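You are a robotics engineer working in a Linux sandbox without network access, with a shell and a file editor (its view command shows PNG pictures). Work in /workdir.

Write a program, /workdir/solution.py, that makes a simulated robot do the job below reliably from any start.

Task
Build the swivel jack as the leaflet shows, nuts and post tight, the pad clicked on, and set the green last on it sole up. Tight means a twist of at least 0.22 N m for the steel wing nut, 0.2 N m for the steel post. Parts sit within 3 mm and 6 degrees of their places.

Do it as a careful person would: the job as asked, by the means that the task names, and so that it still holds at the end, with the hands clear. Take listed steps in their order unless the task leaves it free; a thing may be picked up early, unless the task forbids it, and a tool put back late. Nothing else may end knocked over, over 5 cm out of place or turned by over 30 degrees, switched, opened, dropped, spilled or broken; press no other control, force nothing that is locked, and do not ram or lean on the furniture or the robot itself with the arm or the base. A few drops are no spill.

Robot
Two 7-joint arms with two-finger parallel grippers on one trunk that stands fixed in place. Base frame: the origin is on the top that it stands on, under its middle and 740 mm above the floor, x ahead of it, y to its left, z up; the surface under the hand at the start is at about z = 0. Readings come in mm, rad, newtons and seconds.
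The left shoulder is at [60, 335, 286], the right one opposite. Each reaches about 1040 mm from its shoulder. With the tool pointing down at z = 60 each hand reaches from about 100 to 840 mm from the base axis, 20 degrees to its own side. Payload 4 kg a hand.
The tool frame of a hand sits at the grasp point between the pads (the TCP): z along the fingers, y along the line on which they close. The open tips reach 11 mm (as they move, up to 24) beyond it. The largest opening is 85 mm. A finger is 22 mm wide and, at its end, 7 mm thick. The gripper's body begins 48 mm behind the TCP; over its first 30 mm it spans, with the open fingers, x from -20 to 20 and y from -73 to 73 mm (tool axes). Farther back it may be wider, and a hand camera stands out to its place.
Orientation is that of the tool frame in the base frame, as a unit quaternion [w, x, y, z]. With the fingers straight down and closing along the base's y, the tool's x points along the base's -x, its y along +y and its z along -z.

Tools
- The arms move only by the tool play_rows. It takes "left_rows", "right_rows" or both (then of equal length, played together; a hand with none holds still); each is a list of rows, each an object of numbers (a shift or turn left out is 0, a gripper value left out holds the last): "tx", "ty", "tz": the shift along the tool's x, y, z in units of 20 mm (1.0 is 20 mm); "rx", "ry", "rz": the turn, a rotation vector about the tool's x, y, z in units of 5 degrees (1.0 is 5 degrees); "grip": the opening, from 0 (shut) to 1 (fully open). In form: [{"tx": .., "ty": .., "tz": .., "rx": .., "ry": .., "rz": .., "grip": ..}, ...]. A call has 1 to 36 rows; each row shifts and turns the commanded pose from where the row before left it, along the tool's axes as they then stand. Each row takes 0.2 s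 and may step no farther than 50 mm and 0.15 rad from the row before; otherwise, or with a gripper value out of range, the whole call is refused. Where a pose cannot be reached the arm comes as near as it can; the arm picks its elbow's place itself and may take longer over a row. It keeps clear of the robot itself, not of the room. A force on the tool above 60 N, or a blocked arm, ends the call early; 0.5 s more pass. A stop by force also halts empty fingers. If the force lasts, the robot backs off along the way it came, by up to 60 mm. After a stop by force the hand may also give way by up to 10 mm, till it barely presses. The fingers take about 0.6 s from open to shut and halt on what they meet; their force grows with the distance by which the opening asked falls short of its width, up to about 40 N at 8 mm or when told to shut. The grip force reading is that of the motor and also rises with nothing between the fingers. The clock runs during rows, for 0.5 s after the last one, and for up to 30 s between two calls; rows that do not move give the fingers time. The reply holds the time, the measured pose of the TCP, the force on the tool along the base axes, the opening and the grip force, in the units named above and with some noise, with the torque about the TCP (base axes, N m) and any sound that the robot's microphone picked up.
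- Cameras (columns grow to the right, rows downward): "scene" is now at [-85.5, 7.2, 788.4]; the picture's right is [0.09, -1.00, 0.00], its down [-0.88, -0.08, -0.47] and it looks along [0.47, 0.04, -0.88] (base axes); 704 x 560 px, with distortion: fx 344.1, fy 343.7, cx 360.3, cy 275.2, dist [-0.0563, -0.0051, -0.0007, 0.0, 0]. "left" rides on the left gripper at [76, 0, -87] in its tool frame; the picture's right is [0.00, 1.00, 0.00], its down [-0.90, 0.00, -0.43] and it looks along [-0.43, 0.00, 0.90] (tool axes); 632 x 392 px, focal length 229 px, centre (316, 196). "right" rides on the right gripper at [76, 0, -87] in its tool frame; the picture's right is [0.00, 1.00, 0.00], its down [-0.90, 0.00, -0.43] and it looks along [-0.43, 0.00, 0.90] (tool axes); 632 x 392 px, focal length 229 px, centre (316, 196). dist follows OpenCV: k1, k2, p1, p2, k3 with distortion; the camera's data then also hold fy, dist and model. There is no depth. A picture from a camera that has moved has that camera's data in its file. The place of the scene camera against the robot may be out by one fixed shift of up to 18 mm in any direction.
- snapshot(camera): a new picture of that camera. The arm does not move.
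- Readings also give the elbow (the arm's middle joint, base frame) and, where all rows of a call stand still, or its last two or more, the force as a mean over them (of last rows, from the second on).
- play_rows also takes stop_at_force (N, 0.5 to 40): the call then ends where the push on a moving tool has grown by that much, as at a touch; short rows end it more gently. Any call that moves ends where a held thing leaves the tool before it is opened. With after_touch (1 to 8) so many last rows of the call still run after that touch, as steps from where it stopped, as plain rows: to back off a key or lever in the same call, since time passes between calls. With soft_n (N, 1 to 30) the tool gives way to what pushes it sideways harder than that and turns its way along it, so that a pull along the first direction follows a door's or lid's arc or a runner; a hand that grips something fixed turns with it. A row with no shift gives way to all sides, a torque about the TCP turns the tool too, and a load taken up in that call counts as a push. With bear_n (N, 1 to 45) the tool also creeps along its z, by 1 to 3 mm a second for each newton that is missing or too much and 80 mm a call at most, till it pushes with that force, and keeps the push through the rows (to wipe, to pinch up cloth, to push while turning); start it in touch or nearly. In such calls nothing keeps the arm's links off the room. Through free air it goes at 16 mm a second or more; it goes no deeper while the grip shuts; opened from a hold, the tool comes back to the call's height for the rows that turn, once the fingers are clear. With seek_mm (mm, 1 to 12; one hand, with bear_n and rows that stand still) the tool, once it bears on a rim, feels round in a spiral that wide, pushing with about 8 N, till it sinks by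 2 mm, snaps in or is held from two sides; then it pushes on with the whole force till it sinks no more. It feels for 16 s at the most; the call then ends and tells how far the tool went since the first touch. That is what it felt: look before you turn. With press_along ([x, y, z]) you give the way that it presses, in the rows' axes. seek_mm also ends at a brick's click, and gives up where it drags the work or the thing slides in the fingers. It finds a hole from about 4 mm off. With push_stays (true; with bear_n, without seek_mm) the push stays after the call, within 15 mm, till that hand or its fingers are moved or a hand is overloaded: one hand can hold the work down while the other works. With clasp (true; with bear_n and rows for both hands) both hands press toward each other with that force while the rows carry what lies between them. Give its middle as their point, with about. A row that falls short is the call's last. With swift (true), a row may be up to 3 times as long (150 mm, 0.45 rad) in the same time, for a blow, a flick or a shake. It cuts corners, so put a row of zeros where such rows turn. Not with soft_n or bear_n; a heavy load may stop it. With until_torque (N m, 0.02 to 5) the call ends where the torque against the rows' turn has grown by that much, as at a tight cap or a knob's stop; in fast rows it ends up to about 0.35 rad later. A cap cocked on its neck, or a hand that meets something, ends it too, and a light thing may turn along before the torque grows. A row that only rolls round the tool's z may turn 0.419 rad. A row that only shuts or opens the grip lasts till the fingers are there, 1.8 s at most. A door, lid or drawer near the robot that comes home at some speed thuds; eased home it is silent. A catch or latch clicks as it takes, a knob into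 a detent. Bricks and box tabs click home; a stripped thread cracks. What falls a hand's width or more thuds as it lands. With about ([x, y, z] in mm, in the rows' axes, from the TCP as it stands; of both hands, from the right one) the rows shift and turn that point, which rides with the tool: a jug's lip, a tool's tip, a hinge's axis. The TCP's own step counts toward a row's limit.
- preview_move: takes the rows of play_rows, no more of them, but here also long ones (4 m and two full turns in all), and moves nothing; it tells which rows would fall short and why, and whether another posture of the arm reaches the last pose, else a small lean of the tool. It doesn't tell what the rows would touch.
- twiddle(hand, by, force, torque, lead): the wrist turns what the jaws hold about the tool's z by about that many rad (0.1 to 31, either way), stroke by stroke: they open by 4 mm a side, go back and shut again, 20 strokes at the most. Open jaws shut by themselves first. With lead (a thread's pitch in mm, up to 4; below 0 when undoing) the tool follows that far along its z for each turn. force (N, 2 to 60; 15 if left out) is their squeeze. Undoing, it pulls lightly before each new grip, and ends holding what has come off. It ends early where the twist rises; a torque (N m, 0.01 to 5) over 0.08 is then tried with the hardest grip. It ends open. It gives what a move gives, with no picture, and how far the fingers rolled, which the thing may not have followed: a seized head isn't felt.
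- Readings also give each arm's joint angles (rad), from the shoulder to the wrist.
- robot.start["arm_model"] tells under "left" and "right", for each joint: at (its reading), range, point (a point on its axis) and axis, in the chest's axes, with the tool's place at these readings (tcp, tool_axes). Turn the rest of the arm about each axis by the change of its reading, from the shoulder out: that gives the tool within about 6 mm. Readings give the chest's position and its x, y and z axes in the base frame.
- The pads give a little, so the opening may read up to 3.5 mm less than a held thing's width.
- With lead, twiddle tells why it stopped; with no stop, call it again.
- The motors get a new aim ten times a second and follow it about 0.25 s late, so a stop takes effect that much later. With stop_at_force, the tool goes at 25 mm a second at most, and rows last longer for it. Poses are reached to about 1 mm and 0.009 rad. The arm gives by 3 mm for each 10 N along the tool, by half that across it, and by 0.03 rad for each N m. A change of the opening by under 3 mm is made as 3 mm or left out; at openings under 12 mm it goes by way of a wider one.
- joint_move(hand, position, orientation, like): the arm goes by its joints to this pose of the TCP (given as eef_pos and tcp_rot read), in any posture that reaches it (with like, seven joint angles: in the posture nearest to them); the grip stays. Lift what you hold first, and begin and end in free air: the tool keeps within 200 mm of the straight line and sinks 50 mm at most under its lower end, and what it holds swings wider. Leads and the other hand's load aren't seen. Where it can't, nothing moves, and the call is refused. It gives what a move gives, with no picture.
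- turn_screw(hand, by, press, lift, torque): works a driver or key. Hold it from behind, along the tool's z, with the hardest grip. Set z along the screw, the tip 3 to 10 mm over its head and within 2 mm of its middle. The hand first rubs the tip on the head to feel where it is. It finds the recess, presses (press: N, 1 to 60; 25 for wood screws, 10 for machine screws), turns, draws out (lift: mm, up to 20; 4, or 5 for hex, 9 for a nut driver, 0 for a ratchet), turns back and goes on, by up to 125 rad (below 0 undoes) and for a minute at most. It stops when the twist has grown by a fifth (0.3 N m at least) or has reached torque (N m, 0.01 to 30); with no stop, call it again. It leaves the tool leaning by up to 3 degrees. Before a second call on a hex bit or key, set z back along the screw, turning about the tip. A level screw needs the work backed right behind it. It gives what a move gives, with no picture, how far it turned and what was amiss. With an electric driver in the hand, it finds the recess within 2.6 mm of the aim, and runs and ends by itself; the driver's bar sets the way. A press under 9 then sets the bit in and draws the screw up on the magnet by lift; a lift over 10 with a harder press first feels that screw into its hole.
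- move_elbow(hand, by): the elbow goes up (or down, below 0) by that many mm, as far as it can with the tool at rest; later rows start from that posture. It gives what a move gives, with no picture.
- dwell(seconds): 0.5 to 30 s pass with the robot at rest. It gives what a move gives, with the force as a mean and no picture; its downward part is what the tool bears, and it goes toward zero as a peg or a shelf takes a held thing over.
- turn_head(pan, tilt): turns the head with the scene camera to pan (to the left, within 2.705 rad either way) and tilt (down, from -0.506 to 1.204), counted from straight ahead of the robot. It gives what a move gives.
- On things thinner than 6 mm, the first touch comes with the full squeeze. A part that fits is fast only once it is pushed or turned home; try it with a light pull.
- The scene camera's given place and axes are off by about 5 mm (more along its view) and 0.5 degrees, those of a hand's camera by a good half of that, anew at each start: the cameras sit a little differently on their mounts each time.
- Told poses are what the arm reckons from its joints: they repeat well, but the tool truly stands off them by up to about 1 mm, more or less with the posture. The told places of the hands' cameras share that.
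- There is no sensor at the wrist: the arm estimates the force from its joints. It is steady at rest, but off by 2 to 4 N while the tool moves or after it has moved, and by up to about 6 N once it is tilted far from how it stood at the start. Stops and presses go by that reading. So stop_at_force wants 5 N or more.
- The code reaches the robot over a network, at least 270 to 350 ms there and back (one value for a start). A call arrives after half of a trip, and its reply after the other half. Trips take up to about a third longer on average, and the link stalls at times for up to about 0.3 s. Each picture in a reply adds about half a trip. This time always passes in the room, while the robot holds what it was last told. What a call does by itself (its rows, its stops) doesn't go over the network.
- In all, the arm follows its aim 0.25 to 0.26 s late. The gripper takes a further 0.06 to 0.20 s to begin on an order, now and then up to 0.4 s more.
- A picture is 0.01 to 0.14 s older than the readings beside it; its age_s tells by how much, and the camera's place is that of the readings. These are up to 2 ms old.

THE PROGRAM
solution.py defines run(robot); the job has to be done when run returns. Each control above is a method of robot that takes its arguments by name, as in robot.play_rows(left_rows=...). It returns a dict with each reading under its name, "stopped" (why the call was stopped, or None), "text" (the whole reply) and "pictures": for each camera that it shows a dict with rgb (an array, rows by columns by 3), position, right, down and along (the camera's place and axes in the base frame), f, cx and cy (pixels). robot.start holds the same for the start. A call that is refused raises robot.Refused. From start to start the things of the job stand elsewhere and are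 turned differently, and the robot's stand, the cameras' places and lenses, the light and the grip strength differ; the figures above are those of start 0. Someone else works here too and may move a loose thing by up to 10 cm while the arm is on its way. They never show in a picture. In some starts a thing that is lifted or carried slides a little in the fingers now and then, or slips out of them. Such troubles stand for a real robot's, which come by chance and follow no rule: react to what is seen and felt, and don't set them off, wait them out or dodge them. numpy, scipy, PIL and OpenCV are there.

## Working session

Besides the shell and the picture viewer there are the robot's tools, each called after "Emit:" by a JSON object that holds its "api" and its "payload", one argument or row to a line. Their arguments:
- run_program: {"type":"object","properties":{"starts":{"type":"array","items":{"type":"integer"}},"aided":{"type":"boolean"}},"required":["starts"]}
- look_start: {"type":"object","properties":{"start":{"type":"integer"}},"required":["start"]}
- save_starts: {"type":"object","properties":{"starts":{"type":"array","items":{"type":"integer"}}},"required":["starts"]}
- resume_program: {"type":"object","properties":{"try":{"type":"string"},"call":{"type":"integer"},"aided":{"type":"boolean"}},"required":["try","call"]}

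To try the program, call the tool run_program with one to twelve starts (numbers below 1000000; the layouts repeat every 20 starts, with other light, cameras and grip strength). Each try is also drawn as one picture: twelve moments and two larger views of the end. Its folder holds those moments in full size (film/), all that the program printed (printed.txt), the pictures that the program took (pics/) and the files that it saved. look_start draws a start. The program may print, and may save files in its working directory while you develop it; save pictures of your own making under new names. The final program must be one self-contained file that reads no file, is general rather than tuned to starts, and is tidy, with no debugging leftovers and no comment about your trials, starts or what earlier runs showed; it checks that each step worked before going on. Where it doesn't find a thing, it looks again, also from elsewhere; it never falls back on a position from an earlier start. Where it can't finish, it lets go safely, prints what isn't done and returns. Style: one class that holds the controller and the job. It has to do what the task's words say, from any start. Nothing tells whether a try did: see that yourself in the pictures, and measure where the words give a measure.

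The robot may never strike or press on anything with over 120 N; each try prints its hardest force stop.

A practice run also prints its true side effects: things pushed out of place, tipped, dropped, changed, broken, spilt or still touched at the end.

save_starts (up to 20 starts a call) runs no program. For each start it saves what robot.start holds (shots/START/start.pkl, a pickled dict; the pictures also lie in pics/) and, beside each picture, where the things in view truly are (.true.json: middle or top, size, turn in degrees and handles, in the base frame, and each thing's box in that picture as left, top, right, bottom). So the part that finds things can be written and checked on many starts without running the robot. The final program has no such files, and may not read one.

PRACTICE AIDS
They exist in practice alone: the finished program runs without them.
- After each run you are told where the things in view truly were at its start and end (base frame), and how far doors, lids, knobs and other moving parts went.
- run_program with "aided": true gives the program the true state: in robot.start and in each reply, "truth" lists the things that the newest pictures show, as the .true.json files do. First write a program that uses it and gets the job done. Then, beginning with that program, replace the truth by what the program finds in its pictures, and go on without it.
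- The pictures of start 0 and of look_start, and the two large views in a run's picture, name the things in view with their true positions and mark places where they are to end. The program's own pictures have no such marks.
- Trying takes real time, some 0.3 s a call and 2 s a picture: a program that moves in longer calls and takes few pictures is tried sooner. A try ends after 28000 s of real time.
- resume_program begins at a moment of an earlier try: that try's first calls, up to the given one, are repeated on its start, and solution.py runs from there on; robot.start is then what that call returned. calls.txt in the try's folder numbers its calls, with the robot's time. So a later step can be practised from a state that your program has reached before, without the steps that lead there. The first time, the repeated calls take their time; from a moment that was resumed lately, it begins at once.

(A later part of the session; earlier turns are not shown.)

```bash
cd /workdir && cat src/h_job.py
```

```text
    def survey(self):
        """Finds the bed, calibrates both hand cameras on it and notes where the parts lie."""
        T = self.find_bed(self.view_of("scene", self.robot.start["pictures"]["scene"]))
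        for hand, y in product(HANDS, (100, 300, -100)):
            if T is None:
                self.make_way(hand)
                view = self.look_at(hand, (300, y, 20), distance=380)
                T = self.find_bed(view) if view else None
        if T is None:
            raise RuntimeError("the bed plate was not found")
        self.set_out(T)
        views = []
        for hand, side, nearest in (("right", 1, -130), ("left", -1, -30)):
            self.make_way(hand)
            lookouts = [(260 * side, 150, 180, 300), (260 * side, nearest, 180, 300), (20 * side, 0, 180 + 85 * side, 250),
                        (0, 20 - 70 * side, 180, 280), (0, 0, 180 - 85 * side, 250)]
            seen = [self.look_at(hand, apply(T, (x, y, 0)), [yaw, yaw - 25, yaw + 25], distance)
                    for x, y, yaw, distance in lookouts]
            seen = [view for view in seen if view]
            if len(seen) < 3:
                raise RuntimeError(f"the {hand} hand does not get over the bed plate")
            starts = [T] + [place for place in map(self.find_bed, seen[-3:]) if place is not None]
            starts.append(part_way(starts[-1], starts[min(1, len(starts) - 1)], 0.5))
            T = max((calibrate(BED, start, seen) for start in starts), key=lambda fitted: fitted.support).T
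            self.mount[hand] = calibrate(BED, T, seen).mount
            if edge_support(BED, T, seen) < 0.25:
                raise RuntimeError(f"the {hand} camera does not see the bed plate clearly")
            self.set_out(T)
            views += seen
        self.spot(self.missing(), views)
        for name in ("last", "swivel arm", "sleeve", "spindle foot"):  # the tall ones, which a hand could run into
            self.loose(name)

    def known(self, name):
        found = [thing for thing in self.things if thing.name == name and not thing.built]
        return max(found, key=lambda thing: thing.score, default=None)

    def search(self, name, near):
        """Looks for such a part where it was last, then all over, and closely at whatever is a little like it."""
        spots = [apply(self.bed.T, (x, y, 0)) for x in (300, 100, -120, -330, 480, -500) for y in (170, 20, -140)]
        views, hints = [], []
        if near is not None:
            hints.append(np.r_[near[:2], 15])
            spots = 3 * hints + sorted(spots, key=lambda spot: np.linalg.norm(spot - near))
        while spots and not self.known(name):
            spot = spots.pop(0)
            hand = "left" if spot[1] > 150 else "right"
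            self.make_way(hand)
            view = self.look_at(hand, spot, [*np.roll([225, 135, 180], -len(views)), 265, 95], 230 + KINDS[name].radius)
            if view:
                mark_plates(view, self.built())
                views.append(view)
                self.spot(self.missing(), views[-3:])
                for score, _, T in self.candidates([name], [view], self.obstacles())[:1]:
                    at = apply(T, KINDS[name].middle)
                    if score > KINDS[name].least / 2 and all(np.linalg.norm(at - hint) > 70 for hint in hints):
                        hints.append(at)
                        spots = [at, at, *spots]
        return views

    def loose(self, name, near=None):
        """A loose part of that name. If none is seen clearly, whatever is most like it is laid on the open board."""
        for _ in range(3):
            views = self.search(name, near)
            if self.known(name):
                return self.known(name)
            self.spot([name] * (near is not None), views[:4], 0.3)
            doubtful = self.known(name)
            if doubtful is None:
                break
            self.shift(doubtful)
            self.forget(doubtful)
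            near = doubtful.T[:3, 3]
        raise RuntimeError(f"the {name} was not found")

    def knows(self, thing):
        return any(thing is other for other in self.things)

    def forget(self, thing):
        self.things = [other for other in self.things if other is not thing]

    def confirm(self, thing, view):
        """Measures a loose thing again with a new view. False if it is no longer there."""
        shape, others, views = thing.shape, self.obstacles(thing), [view, *thing.views[:2]]
        T = fit(shape, thing.T, [view], (3, 3, 0.5, 1, 1, 5), (6, 4, 3, 2), others)
        score, T = self.measure(shape, T, views, others)
        if score < 0.3:
            score, T = self.measure(shape, T, views, others, True)
        fresh = self.likeness(shape, T, [view], others)
        if fresh < 0.35 and shape.radius < 40:  # it may have rolled since the earlier views
            pixel = project(view, apply(T, shape.body))[0]
            for start in self.guesses(shape, view, evidence_of(view, shape.colour, others), pixel):
                rival, place = self.measure(shape, start, [view], others)
                if rival > max(1.35 * fresh, shape.least):
                    score, fresh, T, views = rival, rival / 1.35, place, [view]
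        outlined = edge_support(shape, T, [view], others) > 0.27 and shows_colour(shape, T, view)
        if fresh < 0.7 * shape.least and not outlined:
            return False
        thing.T, thing.score, thing.views = T, max(score, 0.01), views
        return True

    def review(self, view, target):
        """Checks the loose things around the target in a new view, and finds again those that have moved.

        A bystander that is neither confirmed nor found elsewhere stays an obstacle, with a score of 0.
        """
        mark_plates(view, self.built())
        around = [thing for thing in self.things if not thing.built and thing.hand is None and thing is not target
                  and gap(thing.T, target.T)[0] < 110 + thing.shape.radius
                  and unhidden(view, apply(thing.T, thing.shape.skin[::7]), self.obstacles(thing)).mean() > 0.8]
        doubted = [thing for thing in (*around, target) if not self.confirm(thing, view)]
        for thing in doubted:
            self.forget(thing)
        self.spot(self.missing(), [view])
        for thing in doubted:
            if thing is not target and thing.name in self.missing():
                thing.score = 0.0
                self.things.append(thing)

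    def tell_sides(self, hand, thing, view):
        """Turns the thing's pose round if its holes show that it lies the other way."""
        shape, T = thing.shape, thing.T
        middle, yaw = apply(T, shape.middle), heading(T[:3, 2])
        if not shape.period and abs(T[2, 2]) < 0.5:
            start = self.aimed[hand]
            view = self.look_at(hand, middle, [yaw + turn for turn in (0, 180, 30, -30, 150, 210)], 170, (25, -55))
            self.travel(hand, start)
        if view:
            twin = self.settled(shape, twisted(T, 0, T[:3, :3] @ shape.twin, middle))
            fits = [[fit(shape, S @ pose((0, y, 0)), [view], (2, 2, 0.5, 1, 1, 3), (4, 3, 2)) for y in (0, -4, 4)]
                    for S in (T, twin)]
            own, other = (max(edge_support(shape, S, [view], (), True) for S in poses) for poses in fits)
            thing.T = twin if other > 1.2 * own else T

    # ------------------------------------------------------------ choosing a grip

    def aliases(self, thing):
        """The poses that describe the thing for a grip: a round one with its x downhill, a lying nut on both wings."""
        shape, poses = thing.shape, [thing.T]
        if shape.reversible:
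            poses.append(thing.T @ pose(2 * shape.middle * UP, UPSIDE_DOWN))
            poses = [T for T in poses if T[2, 2] > -0.3]
        if not shape.period and tilt_of(poses[0]) > 175:
            return [poses[0] @ spin(yaw) for yaw in range(0, 360, 30)]
        if not shape.period:
            return [T @ spin(heading(-T[2, :3]) if tilt_of(T) > 1 else -heading(T[:3, 0])) for T in poses]
        if thing.name == "wing nut" and tilt_of(thing.T) > 60:
            T, rim = thing.T, pose((0, -8.2, 9.8))
            T = shifted(T, 8 * T[2, 0] * T[:3, 0] * (1, 1, 0)) @ spin(heading(T[2, :3]) - 90)
            return [T @ rim @ pose(turn=(max(0, 119 - tilt_of(T)), 0, 0)) @ inverse(rim)]
        return poses

    def grips(self, thing, place):
        """Ways to hold the thing clear of its floor and its seat, as (cost, its pose, the tool in its frame, width)."""
        shape, seat = thing.shape, place.seats()[0]
        under = apply(seat, shape.corners)[:, 2].min() + 2.0 - place.drop
        for T, hold in product(self.aliases(thing), shape.holds + shape.edge_holds * (place.fix == self.set_down)):
            line, later, tip = T @ hold.frame, seat @ hold.frame, finger_tip(hold.width)
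            lying, thin = 60 < tilt_of(line) < 150, hold.length < 5
            tips = box((-11, 11), np.outer((-1, 1), (hold.width / 2, hold.width / 2 + 15)).ravel(), (tip,))
            for yaw, lean, offset in product(range(0, 360, hold.step), LEANS, (0, 6, -6) if thin else (0, 5, -5)):
                grip = pointing_down(yaw, lean) @ pose((offset, 0, (15 if lying else hold.depth) - tip))
                slant, seat_slant = slant_of(line @ grip), slant_of(later @ grip)
                if slant > (hold.slant if lying else 57) or seat_slant > place.slant or offset and (lying or not lean):
                    continue
                if lying:  # the fingers' lowest corner goes under the middle of the line
                    corner = apply(grip, tips[apply(line @ grip, tips)[:, 2].argmin()])
                    grip = shifted(grip, -corner[2] * min(1, slant / 30) * UP)
                for where, floor in ((later, under), (line, None)):
                    points = apply(where @ grip, tips)
                    floor = self.floor_under(points, 1) + 1 - 0.7 * thin if floor is None else floor
                    way = unit(where[2, :3] - where[2, :3] @ grip[:3, 1] * grip[:3, 1])
                    grip = shifted(grip, way * max(0, *floor - points[:, 2]) / max(0.3, where[2, :3] @ way))
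                along = apply(inverse(grip), np.outer(np.linspace(-0.5, 0.5, 21), hold.length * UP))
                held = ((np.abs(along[:, 0]) < 10) & (along[:, 2] < tip)).mean() * hold.length
                if held > 2.2:
                    cost = (seat_slant / 30) ** 2 + (slant / 40) ** 2 + 5 / held + abs(offset) / 25
                    cost += 3 * thin / max(0.5, tip - along[10, 2])
                    cost += 6 * abs((line @ grip)[2, 1]) * lying + 2 * (hold is not shape.holds[0])
                    yield cost, T, hold.frame @ grip, hold.width

    def shun(self, hand, T):
        self.shunned.append((hand, T))

    def wariness(self, hand, T):
        """A cost for poses like those at which this hand has failed before, or with the wrist where it was then."""
        return sum(1.2 * (np.array(gap(T, failed)) < (25, 20)).all() + 0.7 * (np.linalg.norm(wrist_of(T) - wrist_of(failed)) < 40)
                   for other, failed in self.shunned if other == hand)

    def fits_at(self, hand, T, opening, others, rises=(0, 12, 30, 55)):
        """Whether the open hand comes down to T without touching anything."""
        return all(clearance(hand_shape(opening), drawn_up(T, rise), others, 3) > 0.6 for rise in rises)

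    def landing(self, hand, thing, place, grip, width, start):
        """The best of the place's seats for this grip, as (cost, the thing's pose there), or None."""
        options, others = [], self.obstacles(thing)
        for seat, yaw in product(place.seats(), range(0, 360, place.keyed or 15)):
            seat = pose(seat[:3, 3], (spin(yaw) @ seat)[:3, :3])
            T = shifted(seat @ grip, place.drop * UP)
            cost = strain_at(hand, T, shifted(T, (place.entry + 40) * UP), *rolled(T, place.sweep, 120))
            cost += abs(winding(hand, T) - place.sweep / 2) / 30 if place.sweep else overwound(hand, T)
            cost += abs(unwound(hand, start, T)) / 200
            options += [(cost + self.wariness(hand, T), seat, T)] * int(cost < 5)
        for cost, seat, T in sorted(options, key=lambda option: option[0]):
            if self.fits_at(hand, T, width + 7, others) and clearance(
                    thing.shape, shifted(seat, (place.entry + 2) * UP), others, 3) > -1 and all(
                    clearance(hand_shape(width), shifted(S, 30 * UP), self.fixtures[:1], 30) > 18
                    for S in (T, *rolled(T, place.sweep, 45))):
                return cost, seat
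        return None

    def plans(self, thing, place):
        """Grips with which one hand can both take the thing and put it in its place, the best first."""
        options, others, landings, ready = [], self.obstacles(thing), {}, []
        for (cost, T, grip, width), hand in product(self.grips(thing, place), HANDS):
            at = T @ grip
            cost += abs(unwound(hand, self.tool(hand), at)) / 200 + gap(self.tool(hand), at)[0] / 500
            options.append((cost + overwound(hand, at), hand, T, grip, width))
        for cost, hand, T, grip, width in sorted(options, key=lambda option: option[0]):
            while ready and ready[0].cost < cost + 0.3:
                yield ready.pop(0)
            at = T @ grip
            cost += strain_at(hand, at, shifted(at, 60 * UP)) + self.wariness(hand, at)
            key = hand, *grip[2].round(2), round(heading(grip[:3, 1])) * bool(place.keyed)
            if cost == np.inf or landings.get(key, True) is None:
                continue
            spare = next((spare for spare in (18, 11, 6) if self.fits_at(
                hand, at, min(width + spare, FULLY_OPEN), [*others, (thing.shape, T)])), None)
            if spare is not None and self.fits_at(hand, at, width + 2, others, (0.8,)):
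                landings[key] = self.landing(hand, thing, place, grip, width, at)
                if landings[key] is not None:
                    ready.append(Record(cost=cost + landings[key][0] + (18 - spare) / 10, hand=hand, at=at, grip=grip,
                                        width=width, opening=width + spare, seat=landings[key][1]))
                    ready.sort(key=lambda plan: plan.cost)
        yield from ready

    # ------------------------------------------------------------ picking up and putting in

    def hover(self, hand, T, least):
        """T raised by at least that much, and until the hand is well clear of everything."""
        poses = [shifted(T, rise * UP) for rise in least + np.arange(0, 121, 10)]
        return max(poses, key=lambda T: min(12, round(self.room(hand, T, 13) / 2) * 2))

    def rehearsed(self, plan, place):
        """Whether the arm, as it now stands, can go on to the grip and from there to the seat."""
        goal = plan.seat @ plan.grip
        over = shifted(goal, (place.entry + 40) * UP)
        return self.in_reach(plan.hand, [self.aimed[plan.hand], plan.at, *course(
            plan.hand, self.aimed[plan.hand], over, over[2, 3], pace=(90, 30)), goal, *rolled(goal, place.sweep, 60)])

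    def approach(self, thing, place):
        """Brings a hand over the thing and measures it from there. Returns the plan, or None if there is none."""
        from_above = False
        for _ in range(8):
            plan = next(self.plans(thing, place), None)
            if plan is None:
                return None
            hand, view = plan.hand, None
            self.make_way(hand)
            if slant_of(plan.at) > 25 and not from_above:
                yaw = yaw_between(pointing_down(0), upright(plan.at))
                view = self.look_at(hand, apply(thing.T, thing.shape.middle), [yaw, yaw + 40, yaw - 40], 190, (0, -15))
            elif self.travel(hand, self.hover(hand, plan.at, 65), [plan.at], FULLY_OPEN):
                view = self.look(hand)
            else:
                self.shun(hand, plan.at)
            from_above = True
            if view is not None:
                self.review(view, thing)
                if not self.knows(thing):
                    return None
                if thing.shape.twin:
                    self.tell_sides(hand, thing, view)
                if thing.name == "wing nut" and 60 < tilt_of(thing.T) < 110:
                    if not self.press_wings(hand, thing):
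                        return None
                    continue
                plan = next((plan for plan in islice(self.plans(thing, place), 6) if plan.hand == hand and (
                    gap(plan.at, self.tool(hand))[1] < 13 and np.hypot(*(plan.at - self.tool(hand))[:2, 3]) < 15)), None)
                if plan and self.rehearsed(plan, place):
                    plan.pinpointed = place.fine and slant_of(plan.at) < 15
                    if plan.pinpointed:
                        T, share = self.pinpoint(hand, thing.shape, thing.T, view, lambda: self.obstacles(thing))
                        plan.at = shifted(plan.at, (T - thing.T)[:3, 3] - share)
                    return plan
                if plan:
                    self.shun(hand, plan.seat @ plan.grip)
        return None
```

```bash
cd /workdir && sed -n 258,296p src/i_put.py; cat src/e_arm.py
```

```text
            thread.depth = self.height_over(hand, goal)
            if self.gripping(hand) and self.holds_fast(hand):
                return self.tighten(hand, thread, 0)
            angle = self.gripping(hand) and self.regrip(hand, thread)
        if self.held[hand] and not self.gripping(hand):
            self.let_go(hand, 50)
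        return False

    def tighten(self, hand, thread, left):
        """Runs the thing down its thread in half turns, slowly at the end, until it withstands the twist."""
        for _ in range(24):
            left = left if left > 10 else self.regrip(hand, thread)
            if not left or not self.gripping(hand):
                break
            close = thread.depth < 3
            left = self.wind(hand, thread, left, 5 if close else 23, until_torque=0.4 if close else 0.7)
            if self.gripping(hand) and (left > 10 or self.reading["stopped"]):
                left, thread.depth = left - 4 + self.wind(hand, thread, 4, 2), 0
                if self.twist(hand) > TIGHT:
                    return True
                self.set_opening(hand, 0)
            if not self.gripping(hand):
                break
        self.let_go(hand, 50)
        return False

    def line_up(self, hand, T):
        """Squeezes the pad together with the equally wide saddle under it from two sides, which centres it."""
        at = pose(apply(T, (0, 0, finger_tip(36) - 3)), upright(self.aimed[hand])[:3, :3])
        self.set_opening(hand, 62)
        if not self.glide(hand, at, 5, stop_at_force=9):
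            for turn in (0, np.copysign(90, winding(hand, at))):
                self.follow(hand, rolled(at, turn))
                self.set_opening(hand, 0)
                self.set_opening(hand, 62)
        self.rise(hand, 45)

    def click_on(self, pad, hand, T):
        """Presses the pad onto its peg with the shut fingertips, harder and harder until it is heard to snap."""
# ---------------------------------------------------------------- the arms and hands

SHOULDERS = {"left": np.array([60.0, 335.0, 286.0]), "right": np.array([60.0, -335.0, 286.0])}
UPPER_ARM, FOREARM, WRIST = 420.8, 314.4, 309.5
JOINT_RANGE = np.array([[-3.05, -2.19, -3.05, 0.04, -3.05, -2.04, -3.05], [3.05, 2.19, 3.05, 2.53, 3.05, 2.04, 3.05]])
CAMERA = np.array([76.0, 0.0, -87.0])
FULLY_OPEN = 85.0
GIVE = 0.3  # mm per newton along the tool
LEANS = [0] + [side * lean for lean in (12, 24, 36, 43, 50, 66, 78, 90, 102, 114, 126) for side in (1, -1)]


def partner(hand):
    return "right" if hand == "left" else "left"


def finger_tip(width):
    """How far the tips reach beyond the TCP at this opening."""
    return np.sqrt(57.15 ** 2 - (width / 2 - 5.8) ** 2) - 32.8


@lru_cache(maxsize=None)
def hand_model(width):
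    half, tip, knuckle = width / 2, finger_tip(width), 65 + width / 8.5
    finger = [(half, tip), (half + 7, tip), (half + 13, tip - 30), (half, tip - 38)]
    links = [(half + 3, tip - 38), (half + 16, tip - 28), (half + 35, tip - 40), (knuckle, -57), (knuckle, -85),
             (12, -85), (12, -60)]
    pieces = [[(x, side * y, z) for y, z in outline for x in (-thick, thick)]
              for outline, thick in ((finger, 11), (links, 20)) for side in (-1, 1)]
    pieces += [np.vstack([box((-20, 20), (-42, 42), (-47,)), turned((42, -66), (42, -160), sides=12)]),
               turned((50, -160), (50, -360), sides=12), box((44, 102), (-19, 19), (-130, -72)),
               box((-60, -30), (-28, 28), (-118, -68)), box((30, 85), (-49, 49), (-162, -124))]
    shape = model([(GREY, piece) for piece in pieces], step=9)
    shape.in_view = Record(solids=shape.solids[:5], corners=shape.corners)
    return shape


def hand_shape(width):
    return hand_model(int(np.clip(round(width), 0, FULLY_OPEN)))


def wrist_of(T):
    return T[:3, 3] - WRIST * T[:3, 2]


def euler_pairs(M):
    """Both z-y-z angle triples of each rotation."""
    a, c = np.arctan2(M[:, 1, 2], M[:, 0, 2]), np.arctan2(M[:, 2, 1], -M[:, 2, 0])
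    b = np.arccos(np.clip(M[:, 2, 2], -1, 1))
    both = np.stack([np.c_[a, b, c], np.c_[a + np.pi, -b, c + np.pi]], 1)
    return (both + np.pi) % (2 * np.pi) - np.pi


def postures(hand, T):
    """Joint angles that put the tool at T, each with a strain that grows toward limits and a low elbow."""
    span = wrist_of(T) - SHOULDERS[hand]
    length = np.linalg.norm(span)
    if not 252 < length < UPPER_ARM + FOREARM - 12:
        return np.zeros((1, 7)), np.array([np.inf])
    way, swivel = span / length, np.radians(np.arange(-60.0, 61, 15))[:, None]
    along = (UPPER_ARM ** 2 - FOREARM ** 2 + length ** 2) / (2 * length)
    high = unit(UP - way * way[2])
    out = np.cos(swivel) * high + np.sin(swivel) * np.cross(way, high)
    elbow = way * along + np.sqrt(UPPER_ARM ** 2 - along ** 2) * out
    upper, fore, hinge = elbow / UPPER_ARM, (span - elbow) / FOREARM, np.cross(out, way)
    first, second = (np.stack([np.cross(hinge, link), hinge, link], -1) for link in (upper, fore))
    joints = np.zeros((len(swivel), 2, 2, 7))
    joints[..., :3] = euler_pairs(first)[:, :, None]
    joints[..., 3] = np.arccos(upper[0] @ fore[0])
    joints[..., 4:] = euler_pairs(second.transpose(0, 2, 1) @ (T[:3, :3] * (-1, -1, 1)))[:, None]
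    side = 1 if hand == "left" else -1
    joints = joints.reshape(-1, 7) * (-side, 1, side, 1, side, 1, side)
    room = np.minimum(joints - JOINT_RANGE[0], JOINT_RANGE[1] - joints)
    strain = (10 * np.maximum(0, 0.5 - room - 0.25 * np.eye(7)[3]) ** 2).sum(1) + np.repeat(swivel ** 2, 4)
    strain += 2 * np.maximum(0, np.abs(joints[:, [2, 4]]) - 1.4).sum(1) + max(0, length - 620) / 70
    return joints, np.where(room.min(1) > 0.03, strain, np.inf)


def strain_at(hand, *poses):
    return max(postures(hand, T)[1].min() for T in poses)


def wrapped(angle):
    return (angle + 180) % 360 - 180


def yaw_between(A, B):
    """The turn about the vertical that brings A nearest to B."""
    R = B[:3, :3] @ A[:3, :3].T
    return np.degrees(np.arctan2(R[1, 0] - R[0, 1], R[0, 0] + R[1, 1]))


def bearing(hand, T):
    return heading(wrist_of(T) - SHOULDERS[hand])


def winding(hand, T):
    """About how far the wrist is rolled from the middle of its range, where the camera faces outward."""
    return wrapped(yaw_between(pointing_down(180), T) - bearing(hand, T))


def overwound(hand, T):
    return max(0, abs(winding(hand, T)) - 140) / 15


def between(A, B, step=45.0, turn_step=8.0, yaw=None, count=None):
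    """Poses from A (left out) to B on a straight line, turning by `yaw` about the vertical on the way."""
    yaw = yaw_between(A, B) if yaw is None else yaw
    rest, shift = turn_between(spin(yaw) @ A, B), B[:3, 3] - A[:3, 3]
    count = count or max(1, np.ceil(max(np.linalg.norm(shift) / step, (abs(yaw) + np.linalg.norm(rest)) / turn_step)))
    return [pose(A[:3, 3] + t * shift, (spin(t * yaw) @ A @ pose(turn=t * rest))[:3, :3])
            for t in np.arange(1, count + 1) / count]


def unwound(hand, A, B):
    """The turn about the vertical from A to B that keeps the wrist within its range."""
    short = yaw_between(A, B)
    roll = winding(hand, B) - winding(hand, A) + wrapped(bearing(hand, B) - bearing(hand, A))
    return short + 360 * round((roll - short) / 360)


def upright(T):
    return twisted(T, 0, tip_over(T[:3, 2], -UP), T[:3, 3])


def drawn_up(T, by):
    """The tool moved up by that much, at first in the plane of its fingers so that they slip off what they flank."""
    return shifted(T, min(by, 45) * unit(UP - T[2, 1] * T[:3, 1]) + max(0, by - 45) * UP)


def course(hand, start, goal, height=0.0, detour=0.0, pace=(45.0, 8.0), erect=True):
    """A way up to the height, across and down again. Far moves are best made erect, so that the wrist can't flip."""
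    high = [shifted(T, max(0, height - T[2, 3]) * UP) for T in (start, goal)]
    far, turn = gap(start, goal)
    level = [upright(T) if erect and slant_of(T) > 25 and (far > 150 or turn > 30) else T for T in high]
    outward = unit((start[:3, 3] + goal[:3, 3] - 2 * SHOULDERS[hand]) * (1, 1, 0) + (150, 0, 0))
    middle = [shifted(between(*level, yaw=unwound(hand, *level), count=2)[0], detour * outward)] * (detour > 0)
    corners, way = [start, high[0], level[0], *middle, level[1], high[1], goal], [start]
    for A, B in zip(corners, corners[1:]):
        if max(gap(A, B)) > 0.01:
            way += between(A, B, *pace, unwound(hand, A, B))
    return way


def rolled(T, angle, step=23.0):
    """Poses that roll the tool about its own z, clockwise as seen from behind."""
    count = np.ceil(abs(angle) / step)
    return [T @ spin(angle * i / count) for i in np.arange(1, count + 1)]


def part_way(A, B, share):
    return A @ pose(share * (inverse(A) @ B)[:3, 3], share * turn_between(A, B))


def rows_through(poses):
    """The rows of play_rows that lead from the first pose through the others."""
    steps = [np.r_[(inverse(A) @ B)[:3, 3] / 20, turn_between(A, B) / 5] for A, B in zip(poses, poses[1:])]
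    return [dict(zip(("tx", "ty", "tz", "rx", "ry", "rz"), step.round(5).tolist())) for step in steps]


def parked(hand, reach=410, height=290, lean=0, aside=48):
    outward = spin(aside if hand == "left" else -aside)
    return shifted(outward @ pose((reach, 0, height)) @ pointing_down(180, lean), SHOULDERS[hand] * (1, 1, 0))


def viewing(point, yaw, lean, distance):
    """The tool's pose from which its camera sees the point well clear of the fingers."""
    T = pointing_down(yaw, lean)
    return shifted(T, point - apply(T, CAMERA + distance * unit(np.array([-0.25, 0.0, 1.0]))))
```

```bash
cd /workdir && cat dev/harness.py dev/s_full.py dev/s_pad.py dev/ev.sh dev/lq.sh dev/mk.py; ls runs | tail -40; df -h /workdir | tail -1
```

```text
# ---- dev harness
import pickle, time, traceback, sys
np.set_printoptions(suppress=True, precision=1, linewidth=220)
def rv(T): return np.r_[T[:3,3],np.degrees(Rotation.from_matrix(T[:3,:3]).as_rotvec())]
class Proxy:
    def __init__(s, robot, base=0):
        s.r=robot; s.pics=0; s.h='left'; s.start=robot.start; s.Refused=robot.Refused; s.n=base; s.rec=[s.strip(robot.start)]; s.f=open('log.txt','w'); s.t=robot.start.get('time_s',0); s.cpu=time.process_time()
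    def strip(s,o): return {k:({c:{a:b for a,b in p.items() if a!='rgb'} for c,p in v.items()} if k=='pictures' else v) for k,v in o.items()}
    def log(s,*a): print(*a,file=s.f,flush=True)
    def __getattr__(s,name):
        def f(**kw):
            cpu=time.process_time()-s.cpu
            try: o=getattr(s.r,name)(**kw)
            except s.Refused as e: s.n+=1; s.log('REFUSED',name,e); s.rec.append(str(e)); raise
            s.rec.append(s.strip(o)); s.cpu=time.process_time()
            s.n+=1; s.rec[-1]['kw']=kw; s.rec[-1]['name']=name
            h=s.h=kw.get('hand') or ('left' if 'left_rows' in kw else 'right' if 'right_rows' in kw else s.h); opt={k:(len(v) if k.endswith('rows') else v) for k,v in kw.items() if k not in('position','orientation','like','press_along')}
            if h+'_eef_pos' in o:
                s.t=o['time_s']; extra=[l for l in o['text'].split('\n') if not l.startswith(('left_','right_','left joints','right joints','time_s','chest','head','truth'))]
                s.log(f"#{s.n} t{s.t:.0f} c{cpu:.0f} {name if name!='play_rows' else ''} {' '.join(f'{k}={v}' for k,v in opt.items())} p{o[h+'_eef_pos']} F{o[h+'_wrist_force']} M{o[h+'_moment']} w{o[h+'_gripper_width']} g{o[h+'_grasp_force']} q{np.round(o[h+'_joint angles'],1).tolist()}",' '.join(extra).replace("the force on the tool changed by as much as was asked; the commanded pose now lies on the row's line, as far along as the tool got","FORCE")[:330])
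            elif name=='snapshot': s.pics+=1; s.log(f'#{s.n} c{cpu:.0f} pic{s.pics}')
            elif 'every row is in' not in o['text']: s.log(f"#{s.n} c{cpu:.1f} {name} {opt}", o['text'][:200].replace('\n',' ') if name!='snapshot' and 'every row is in' not in o['text'] else '')
            return o
        return f
def state_of(J):
    def th(t): return {k:v for k,v in vars(t).items() if k not in('shape','views')}
    return dict(mount=J.mount,wood=J.wood,home=J.fixtures[-1][1],things=[th(t) for t in J.things])
def restore(J,st):
    J.mount,J.wood=st['mount'],st['wood']; J.set_out(shifted(st['home'],2*UP)); J.things=[Record(**t,shape=KINDS.get(t['name'],BED),views=[]) for t in st['things']]; J.bed=J.things[0]
    if J.bed.T[2,3]<13:
        J.move_bed(shifted(J.bed.T,2*UP)); J.mount={k:m@pose((0,0,-2*(k in HANDS))) for k,m in J.mount.items()}
    for t in J.things:
        t.score=getattr(t,'score',1.0)
        if t.hand: J.held[t.hand]=t
def brief(x):
    if isinstance(x,np.ndarray) and x.shape==(4,4): return str(rv(x))
    if isinstance(x,Record):
        if hasattr(x,'name') and hasattr(x,'T'): return f"<{x.name} {rv(x.T)} s{getattr(x,'score',0):.2f}>"
        if hasattr(x,'grip'): return f"<plan {x.hand} c{x.cost:.1f} at{rv(x.at)[:3]} lean{tilt_of(x.grip@pose(turn=(0,180,0))):.0f} slant{tilt_of(x.at@pose(turn=(0,180,0))):.0f} open{x.opening}>"
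        return '.'
    if isinstance(x,(float,np.floating)): return f'{x:.2f}'
    if isinstance(x,(list,tuple)): return '['+' '.join(map(brief,x[:4]))+']'
    return str(x)[:40]
def instrument(J,P):
    def wrap(name):
        g=getattr(J,name)
        def f(*a,**k):
            before={id(t):(t.T,getattr(t,'in_hand',None)) for t in J.things}; bed=J.bed.T if J.bed else None
            ob=getattr(a[1],'on_bed',None) if name=='refit' else None
            if name=='regard': t=J.held[a[0]]; o,os_=t.in_hand,t.seems
            washeld=name=='put_down' and J.held[a[0]]
            r=g(*a,**k); extra=''
            if name=='regard':
                sup,S=J.seeming(a[0],t.seems,a[1],(3,2,2)); mid=t.shape.middle
                P.log(f"    regard {t.name} {'SLID' if t.in_hand is not o else 'still'} {apply(S,mid)-apply(os_,mid)} turn {(os_[:3,:3]@turn_between(os_,S))[1]:.1f} sup {sup:.2f}"); return r
            if name=='note_held':
                t=a[1]; P.log(f"    held {t.name} w{t.width} in_hand {apply(t.in_hand,t.shape.middle)} seems {apply(t.seems,t.shape.middle)-apply(t.in_hand,t.shape.middle)} turn {(t.in_hand[:3,:3]@turn_between(t.in_hand,t.seems))[1]:.1f}"); return r
            if name in('untwist','unroll') and not r: return r
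            if name=='tell_sides' and a[1].T is before[id(a[1])][0]: return r
            if name=='put_down' and not washeld: return r
            if name=='refit_bed': P.log(f"    refit_bed {(J.bed.T-bed)[:3,3]} yaw{yaw_between(bed,J.bed.T):.2f} sup{edge_support(BED,J.bed.T,[a[0]],J.obstacles(J.bed)+J.carried()):.2f} {r}"); return r
            if name=='pinpoint': P.log(f"    pinpoint moved {(r[0]-a[2])[:3,3]} share(tool) {J.tool(a[0])[:3,:3].T@r[1]} sup{edge_support(a[1],r[0],[a[3]],a[4]()):.2f}"); return r
            if name=='lower': P.log(f"    lower h={J.height_over(a[0],a[1]):.1f} of {a[2]} off(tool) {(J.tool(a[0])[:3,:3].T@(J.tool(a[0])-a[1])[:3,3])[:2]}"); return r
            if name=='refit':
                if a[1] is not J.bed: P.log(f"    refit {a[1].name} {(a[1].T-J.bed.T@ob)[:3,3]} sup{edge_support(a[1].shape,a[1].T,[a[0]],J.in_front_of(a[1])):.2f}")
                return r
            if name=='sight_last':
                t=J.held[a[0]]; T=J.tool(a[0])@t.in_hand; tr=[x for x in J.reading.get('truth',[]) if x['name']=='green last']
                P.log(f"    sight_last {r} moved hole {apply(t.in_hand,(LAST_HOLE,0,109))-apply(before[id(t)][1],(LAST_HOLE,0,109))} turn {turn_between(before[id(t)][1],t.in_hand)} centre {apply(T,t.shape.middle)} yaw {heading(T[:3,0]):.1f} tilt {tilt_of(T):.1f} pin {a[1].on.T[:3,3]}",[(x['centre'],x['yaw'],x['tilt']) for x in tr]); return r
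            if name=='confirm': extra=f"by {a[0].T[:3,3]-before[id(a[0])][0][:3,3]}"
            if name=='spot': extra=' '.join(brief(t) for t in J.things if id(t) not in before)
            if name!='spot' or extra: P.log('   ',name,' '.join(map(brief,a)) if name not in('refit','spot') else '','->',brief(r),extra)
            if name in STEPS: pickle.dump(state_of(J),open(f'state_{P.n}.pkl','wb')); P.log('=====',name,brief(a[0]) if a else '',f'done at call {P.n} t {P.t}')
            return r
        setattr(J,name,f)
    for name in TRACED+STEPS:
        if hasattr(J,name): wrap(name)
LAYOUTS={0: [441, 410], 1: [469, 516], 2: [459, 377], 3: [502, 475], 4: [409, 427], 5: [406, 499], 6: [518, 468], 7: [424, 480], 8: [453, 507], 9: [456, 440], 10: [441, 604], 11: [475, 531], 12: [459, 377], 13: [478, 417], 14: [417, 403], 15: [460, 497], 16: [478, 383], 17: [559, 498], 18: [459, 377], 19: [377, 428]}
def layout(P): return min(LAYOUTS,key=lambda n:sum(np.abs(np.array(LAYOUTS[n])-x['centre'][:2]).sum() for x in P.start.get('truth',[]) if x['name']=='green last'))
STEPS=['survey','fit_part','set_last']
TRACED=['spot','confirm','approach','take','regard','refit','lower','slide_in','seated','untwist','hand_over','screw_on','click_on','start_in','lock_arm','shift','press_wings','unroll','note_held','put_down','set_down','holds_fast','tighten','shun','refit_bed','pinpoint','twist','find_bed_again','perch','rescue','sight_last','ease_on','tell_sides','line_up']
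def run(robot):
    P=Proxy(robot,RESUME[0] if RESUME else 0); J=JackBuilder(P); instrument(J,P)
    try:
        if RESUME: restore(J,pickle.loads(RESUME[1]))
        script(J,P)
    except Exception:
        P.log(traceback.format_exc()); print(traceback.format_exc()[-300:])
    finally:
        pickle.dump(state_of(J),open(f'state_{P.n}.pkl','wb')); pickle.dump(P.rec,open('replies.pkl','wb')); P.log('end',P.n,'cpu',time.process_time())
def script(J,P):
    P.log("layout",layout(P)); build=J.build
    def traced():
        try: build()
        except Exception: P.log(traceback.format_exc()); raise
    J.build=traced; J.work()
def script(J,P):
    """saddle on the loose arm; pad set off-centre; block on its side"""
    n=layout(P); P.log("layout",n); J.survey()
    def true(name):
        J.look('scene'); r=P.rec[-1].get('truth',[]); P.log('TRUE',[(x['name'],x['centre'],x['yaw'],x['tilt']) for x in r if x['name'].endswith(name)])
    def mess(name,turn,drop):
        t=J.loose(name); S=t.shape
        seats=[J.settled(S,pose(s,(0,0,yaw))@pose(turn=turn)@pose(-S.middle)) for s in J.free_spots(t) for yaw in range(0,360,30)]
        place=J.place(seats.copy,keyed=360,drop=drop,slant=90,fix=J.set_down); plan=J.approach(t,place)
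        if not plan or not J.take(t,plan): P.log('===== MESS FAILED',name); return
        J.deliver(plan.hand,plan.seat,place); J.park(plan.hand); true(name); P.log('===== messed',name,P.n)
    mess('index block',(0,62 if n%2 else -62,0),14)
    bed=J.bed
    J.fit_part("index block", J.place_on(bed, INDEX, 0, 10, 12, keyed=180))
    foot = J.fit_part("spindle foot", J.place_on(bed, SPINDLE, 0, 10, 24, keyed=180))
    J.fit_part("bearing ring", J.place_on(foot, 0, 0, 28, 39))
    arm = J.fit_part("swivel arm", J.place_on(foot, 0, 0, 36, 31, keyed=360))
    J.fit_part("index pin", J.place_on(arm, INDEX - SPINDLE, 0, 20, 30, drop=20, fix=J.start_in, finish=J.lock_arm))
    for name, z in (("sleeve", 50), ("spacer", 108), ("spacer", 118), ("saddle", 128)):
        saddle = J.fit_part(name, J.place_on(arm, ROD - SPINDLE, 0, z, 138 - z))
    off=[(3.5,0),(-2,3),(3,-4)][n%3]
    def bad(hand,place,goal): return J.slide_in(hand,place,shifted(goal,(*off,5)))
    J.fit_part("pad", J.place_on(saddle, 0, 0, 144, 6, fine=True, fix=bad, finish=J.click_on)); true('pad'); true('saddle'); print('snapped',J.snapped)
#!/bin/bash
# ev.sh run-glob : notable events with call numbers
for d in /workdir/runs/$1; do echo "-- ${d##*/}"; awk '/^#[0-9]+ /{n=$1} /take .*False|put_down|^    shift|perch|rescue|tell_sides|line_up|seated.*False|screw_on.*False|slide_in.*False|start_in.*False|ease_on.*False|lock_arm.*False|hand_over.*-> None|sight_last False|find_bed_again|left the tool|blocked|thud|seek_mm|TRUE|MESS|REFUSED|Error/{ if ($1 ~ /^#/) {s=""; if (/left the tool/) s=s" DROP"; if (/thud/) s=s" thud"; if (/blocked/) s=s" BLOCKED"; if (/seek_mm/) s=s" seek"; printf "%s%s; ", n, s} else {l=$0; if ($1!="TRUE") gsub(/\[[^]]*\]/,"",l); gsub(/<plan[^>]*>/,"",l); gsub(/ -> None| \./,"",l); gsub(/ +/,"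 ",l); printf "%s%s; ", n, substr(l,1,80)} }' $d/log.txt; echo; done
#!/bin/bash
# lq.sh run from to [width] : compact log
awk -v a=$2 -v b=$3 '/^#[0-9]+ /{n=substr($1,2)+0} n>=a && n<=b' /workdir/runs/$1/log.txt | grep -vE "^    confirm.*True|pic[0-9]+$|approach.*None|^    fit_part" | sed -E 's/ (l|r)(eft|ight)_rows=/ \1/; s/ q\[[^]]*\]//; s/, /,/g; s/  +/ /g; s/ g[0-9.]+//; s/ c0//; s/ M\[[^,]*,[^,]*,([^]]*)\]/ Mz\1/; s/stopped in row ([0-9]+) \([a-z]* hand\):/r\1/; s/; the commanded pose.*//; s/stop_at_force/sf/; s/until_torque/ut/; s/the torque grew by the amount asked/TORQUE/; s/\[ /[/g; s/take <.*> ->/take ->/; s/ -?0\. -?0\. / /g' | cut -c1-${4:-170}
"""mk.py [script.py [run call]] : builds solution.py; 'final' builds it without the harness"""
import sys,glob
src=''.join(open(f).read() for f in sorted(glob.glob('/workdir/src/[a-k]_*.py')))
if sys.argv[1:]==['final']: out=src+open('/workdir/src/z_run.py').read()
else:
    out=src+open('/workdir/dev/harness.py').read()
    out+=open(sys.argv[1]).read() if len(sys.argv)>1 else 'def script(J,P): J.build()\n'
    out+='RESUME=%r\n'%(None if len(sys.argv)<3 else (int(sys.argv[3]),open(f'/workdir/runs/{sys.argv[2]}/state_{sys.argv[3]}.pkl','rb').read()),)
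open('/workdir/solution.py','w').write(out); compile(out,'s','exec')
022_start51
022_start52
022_start53
022_start54
022_start55
022_start56
022_start57
022_start58
022_start59
023_start57
023_start77
024_start40
024_start41
024_start42
024_start43
024_start44
024_start45
024_start46
024_start47
024_start48
024_start49
025_start60
025_start62
025_start67
026_start60
026_start62
026_start67
027_start70
027_start71
027_start72
027_start73
027_start74
027_start75
027_start76
027_start78
027_start79
027_start97
028_start70
028_start72
028_start75
/dev/vda        252G  2.9G   79G   4% /
```

```bash
cd /workdir && grep "=====" runs/028_start72/log.txt; for r in runs/02[2478]_*; do awk -v r=$r '/===== fit_part bearing ring/{on=1} /===== fit_part swivel arm/{on=0} on && /lower h=|slide_in|seek_mm|seated/{l=$0; gsub(/\[[^]]*\]/,"",l); gsub(/ +/," ",l); s=s" | "substr(l,1,60)} END{print r, s}' $r/log.txt; done | cut -c1-330
```

```text
===== survey  done at call 34 t 55.1
===== MESS FAILED index block
===== fit_part index block done at call 86 t 149.7
===== fit_part spindle foot done at call 102 t 178.8
===== fit_part bearing ring done at call 118 t 207.1
===== fit_part swivel arm done at call 135 t 238.5
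===== fit_part index pin done at call 181 t 325.0
===== fit_part sleeve done at call 202 t 365.6
===== fit_part spacer done at call 220 t 399.8
runs/022_start50  |  lower h=0.4 of 4 off(tool)  |  lower h=0.2 of 31 off(tool)  |  slide_in right . -> True  |  seated <swivel arm s0.47> right -> True 
runs/022_start51 
runs/022_start52  |  lower h=1.1 of 31 off(tool)  |  slide_in left . -> True  |  seated <swivel arm s0.31> left -> True 
runs/022_start53  |  lower h=-0.4 of 31 off(tool)  |  slide_in right . -> True  |  seated <swivel arm s0.41> right -> True 
runs/022_start54  |  lower h=0.2 of 31 off(tool)  |  slide_in left . -> True  |  seated <swivel arm s0.55> left -> True 
runs/022_start55  |  lower h=0.3 of 31 off(tool)  |  slide_in left . -> True  |  seated <swivel arm s0.44> left -> True 
runs/022_start56  |  lower h=6.5 of 31 off(tool)  | #409 t813 c0 right_rows=3 bear_n=14 seek_mm=4 p F M w36.0 g5 | #411 t823 c0 right_rows=3 bear_n=14 seek_mm=6 p F M w36.0 g5 |  slide_in right . -> True  |  seated <swivel arm s0.50> right -> True 
runs/022_start57 
runs/022_start58  |  lower h=10.5 of 31 off(tool)  | #401 t851 c0 left_rows=3 bear_n=14 seek_mm=4 p F M w35.5 g39 |  slide_in left . -> True  |  seated <swivel arm s0.22> left -> True 
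runs/022_start59  |  lower h=10.3 of 31 off(tool)  | #423 t903 c0 right_rows=3 bear_n=14 seek_mm=4 p F M w36.0 g4 | #425 t912 c0 right_rows=3 bear_n=14 seek_mm=6 p F M w36.0 g4 |  slide_in right . -> False  |  lower h=0.8 of 31 off(tool)  |  slide_in right . -> True  |  seated <swivel arm s0.46> right -> True 
runs/024_start40  |  lower h=0.4 of 31 off(tool)  |  slide_in left . -> True  |  seated <swivel arm s0.48> left -> True 
runs/024_start41  |  lower h=0.6 of 31 off(tool)  |  slide_in right . -> True  |  seated <swivel arm s0.32> right -> True 
runs/024_start42  |  lower h=0.9 of 31 off(tool)  |  slide_in left . -> True  |  seated <swivel arm s0.51> left -> True 
runs/024_start43  |  lower h=8.9 of 31 off(tool)  | #387 t740 c0 left_rows=3 bear_n=14 seek_mm=4 p F M w36.0 g42 | #389 t748 c0 left_rows=3 bear_n=14 seek_mm=6 p F M w36.0 g41 |  slide_in left . -> False  |  lower h=0.3 of 31 off(tool)  |  slide_in left . -> True  |  seated <swivel arm s0.56> left -> True 
runs/024_start44  |  lower h=2.7 of 31 off(tool)  |  slide_in left . -> True  |  seated <swivel arm s0.39> left -> True 
runs/024_start45  |  lower h=1.4 of 31 off(tool)  |  slide_in left . -> True  |  seated <swivel arm s0.50> left -> True 
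runs/024_start46  |  lower h=6.1 of 31 off(tool)  | #450 t962 c0 left_rows=3 bear_n=14 seek_mm=4 p F M w36.1 g42 |  slide_in left . -> True  |  seated <swivel arm s0.32> left -> True 
runs/024_start47  |  lower h=-0.4 of 31 off(tool)  |  slide_in left . -> True  |  seated <swivel arm s0.54> left -> True 
runs/024_start48 
runs/024_start49  |  lower h=0.1 of 31 off(tool)  |  slide_in left . -> True  |  seated <swivel arm s0.39> left -> True 
runs/027_start70  |  lower h=0.2 of 2 off(tool)  |  lower h=0.4 of 31 off(tool)  |  slide_in right . -> True  |  seated <swivel arm s0.41> right -> True 
runs/027_start71  |  lower h=-0.6 of 31 off(tool)  |  slide_in right . -> True  |  seated <swivel arm s0.51> right -> True 
runs/027_start72 
runs/027_start73  |  lower h=-0.0 of 31 off(tool)  |  slide_in left . -> True  |  seated <swivel arm s0.49> left -> True 
runs/027_start74  |  lower h=0.2 of 31 off(tool)  |  slide_in left . -> True  |  seated <swivel arm s0.42> left -> True 
runs/027_start75  |  lower h=0.3 of 31 off(tool)  |  slide_in left . -> True  |  seated <swivel arm s0.46> left -> True 
runs/027_start76  |  lower h=7.2 of 31 off(tool)  | #427 t879 c0 right_rows=3 bear_n=14 seek_mm=4 p F M w35.8 g4 | #429 t893 c0 right_rows=3 bear_n=14 seek_mm=6 p F M w35.8 g4 |  slide_in right . -> True  |  seated <swivel arm s0.35> right -> True 
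runs/027_start78  |  lower h=7.1 of 31 off(tool)  | #420 t866 c0 left_rows=3 bear_n=14 seek_mm=4 p F M w36.1 g48 | #422 t874 c0 left_rows=3 bear_n=14 seek_mm=6 p F M w36.1 g48 |  slide_in left . -> False  |  lower h=0.3 of 31 off(tool)  |  slide_in left . -> True  |  seated <swivel arm s0.22> left -> True 
runs/027_start79  |  lower h=0.5 of 31 off(tool)  |  slide_in left . -> True  |  seated <swivel arm s0.51> left -> True 
runs/027_start97 
runs/028_start70  |  lower h=0.2 of 2 off(tool)  |  lower h=7.2 of 31 off(tool)  | #124 t255 c0 right_rows=3 bear_n=14 seek_mm=4 p F M w36.0 g4 | #126 t273 c0 right_rows=3 bear_n=14 seek_mm=6 p F M w36.0 g4 |  slide_in right . -> False  |  lower h=0.5 of 31 off(tool)  |  slide_in right . -> True  |  seated <swivel arm s0.40> rig
runs/028_start72  |  lower h=5.3 of 31 off(tool)  |  slide_in left . -> True  |  seated <swivel arm s0.40> left -> True 
runs/028_start75  |  lower h=-0.1 of 31 off(tool)  |  slide_in left . -> True  |  seated <swivel arm s0.46> left -> True 
```

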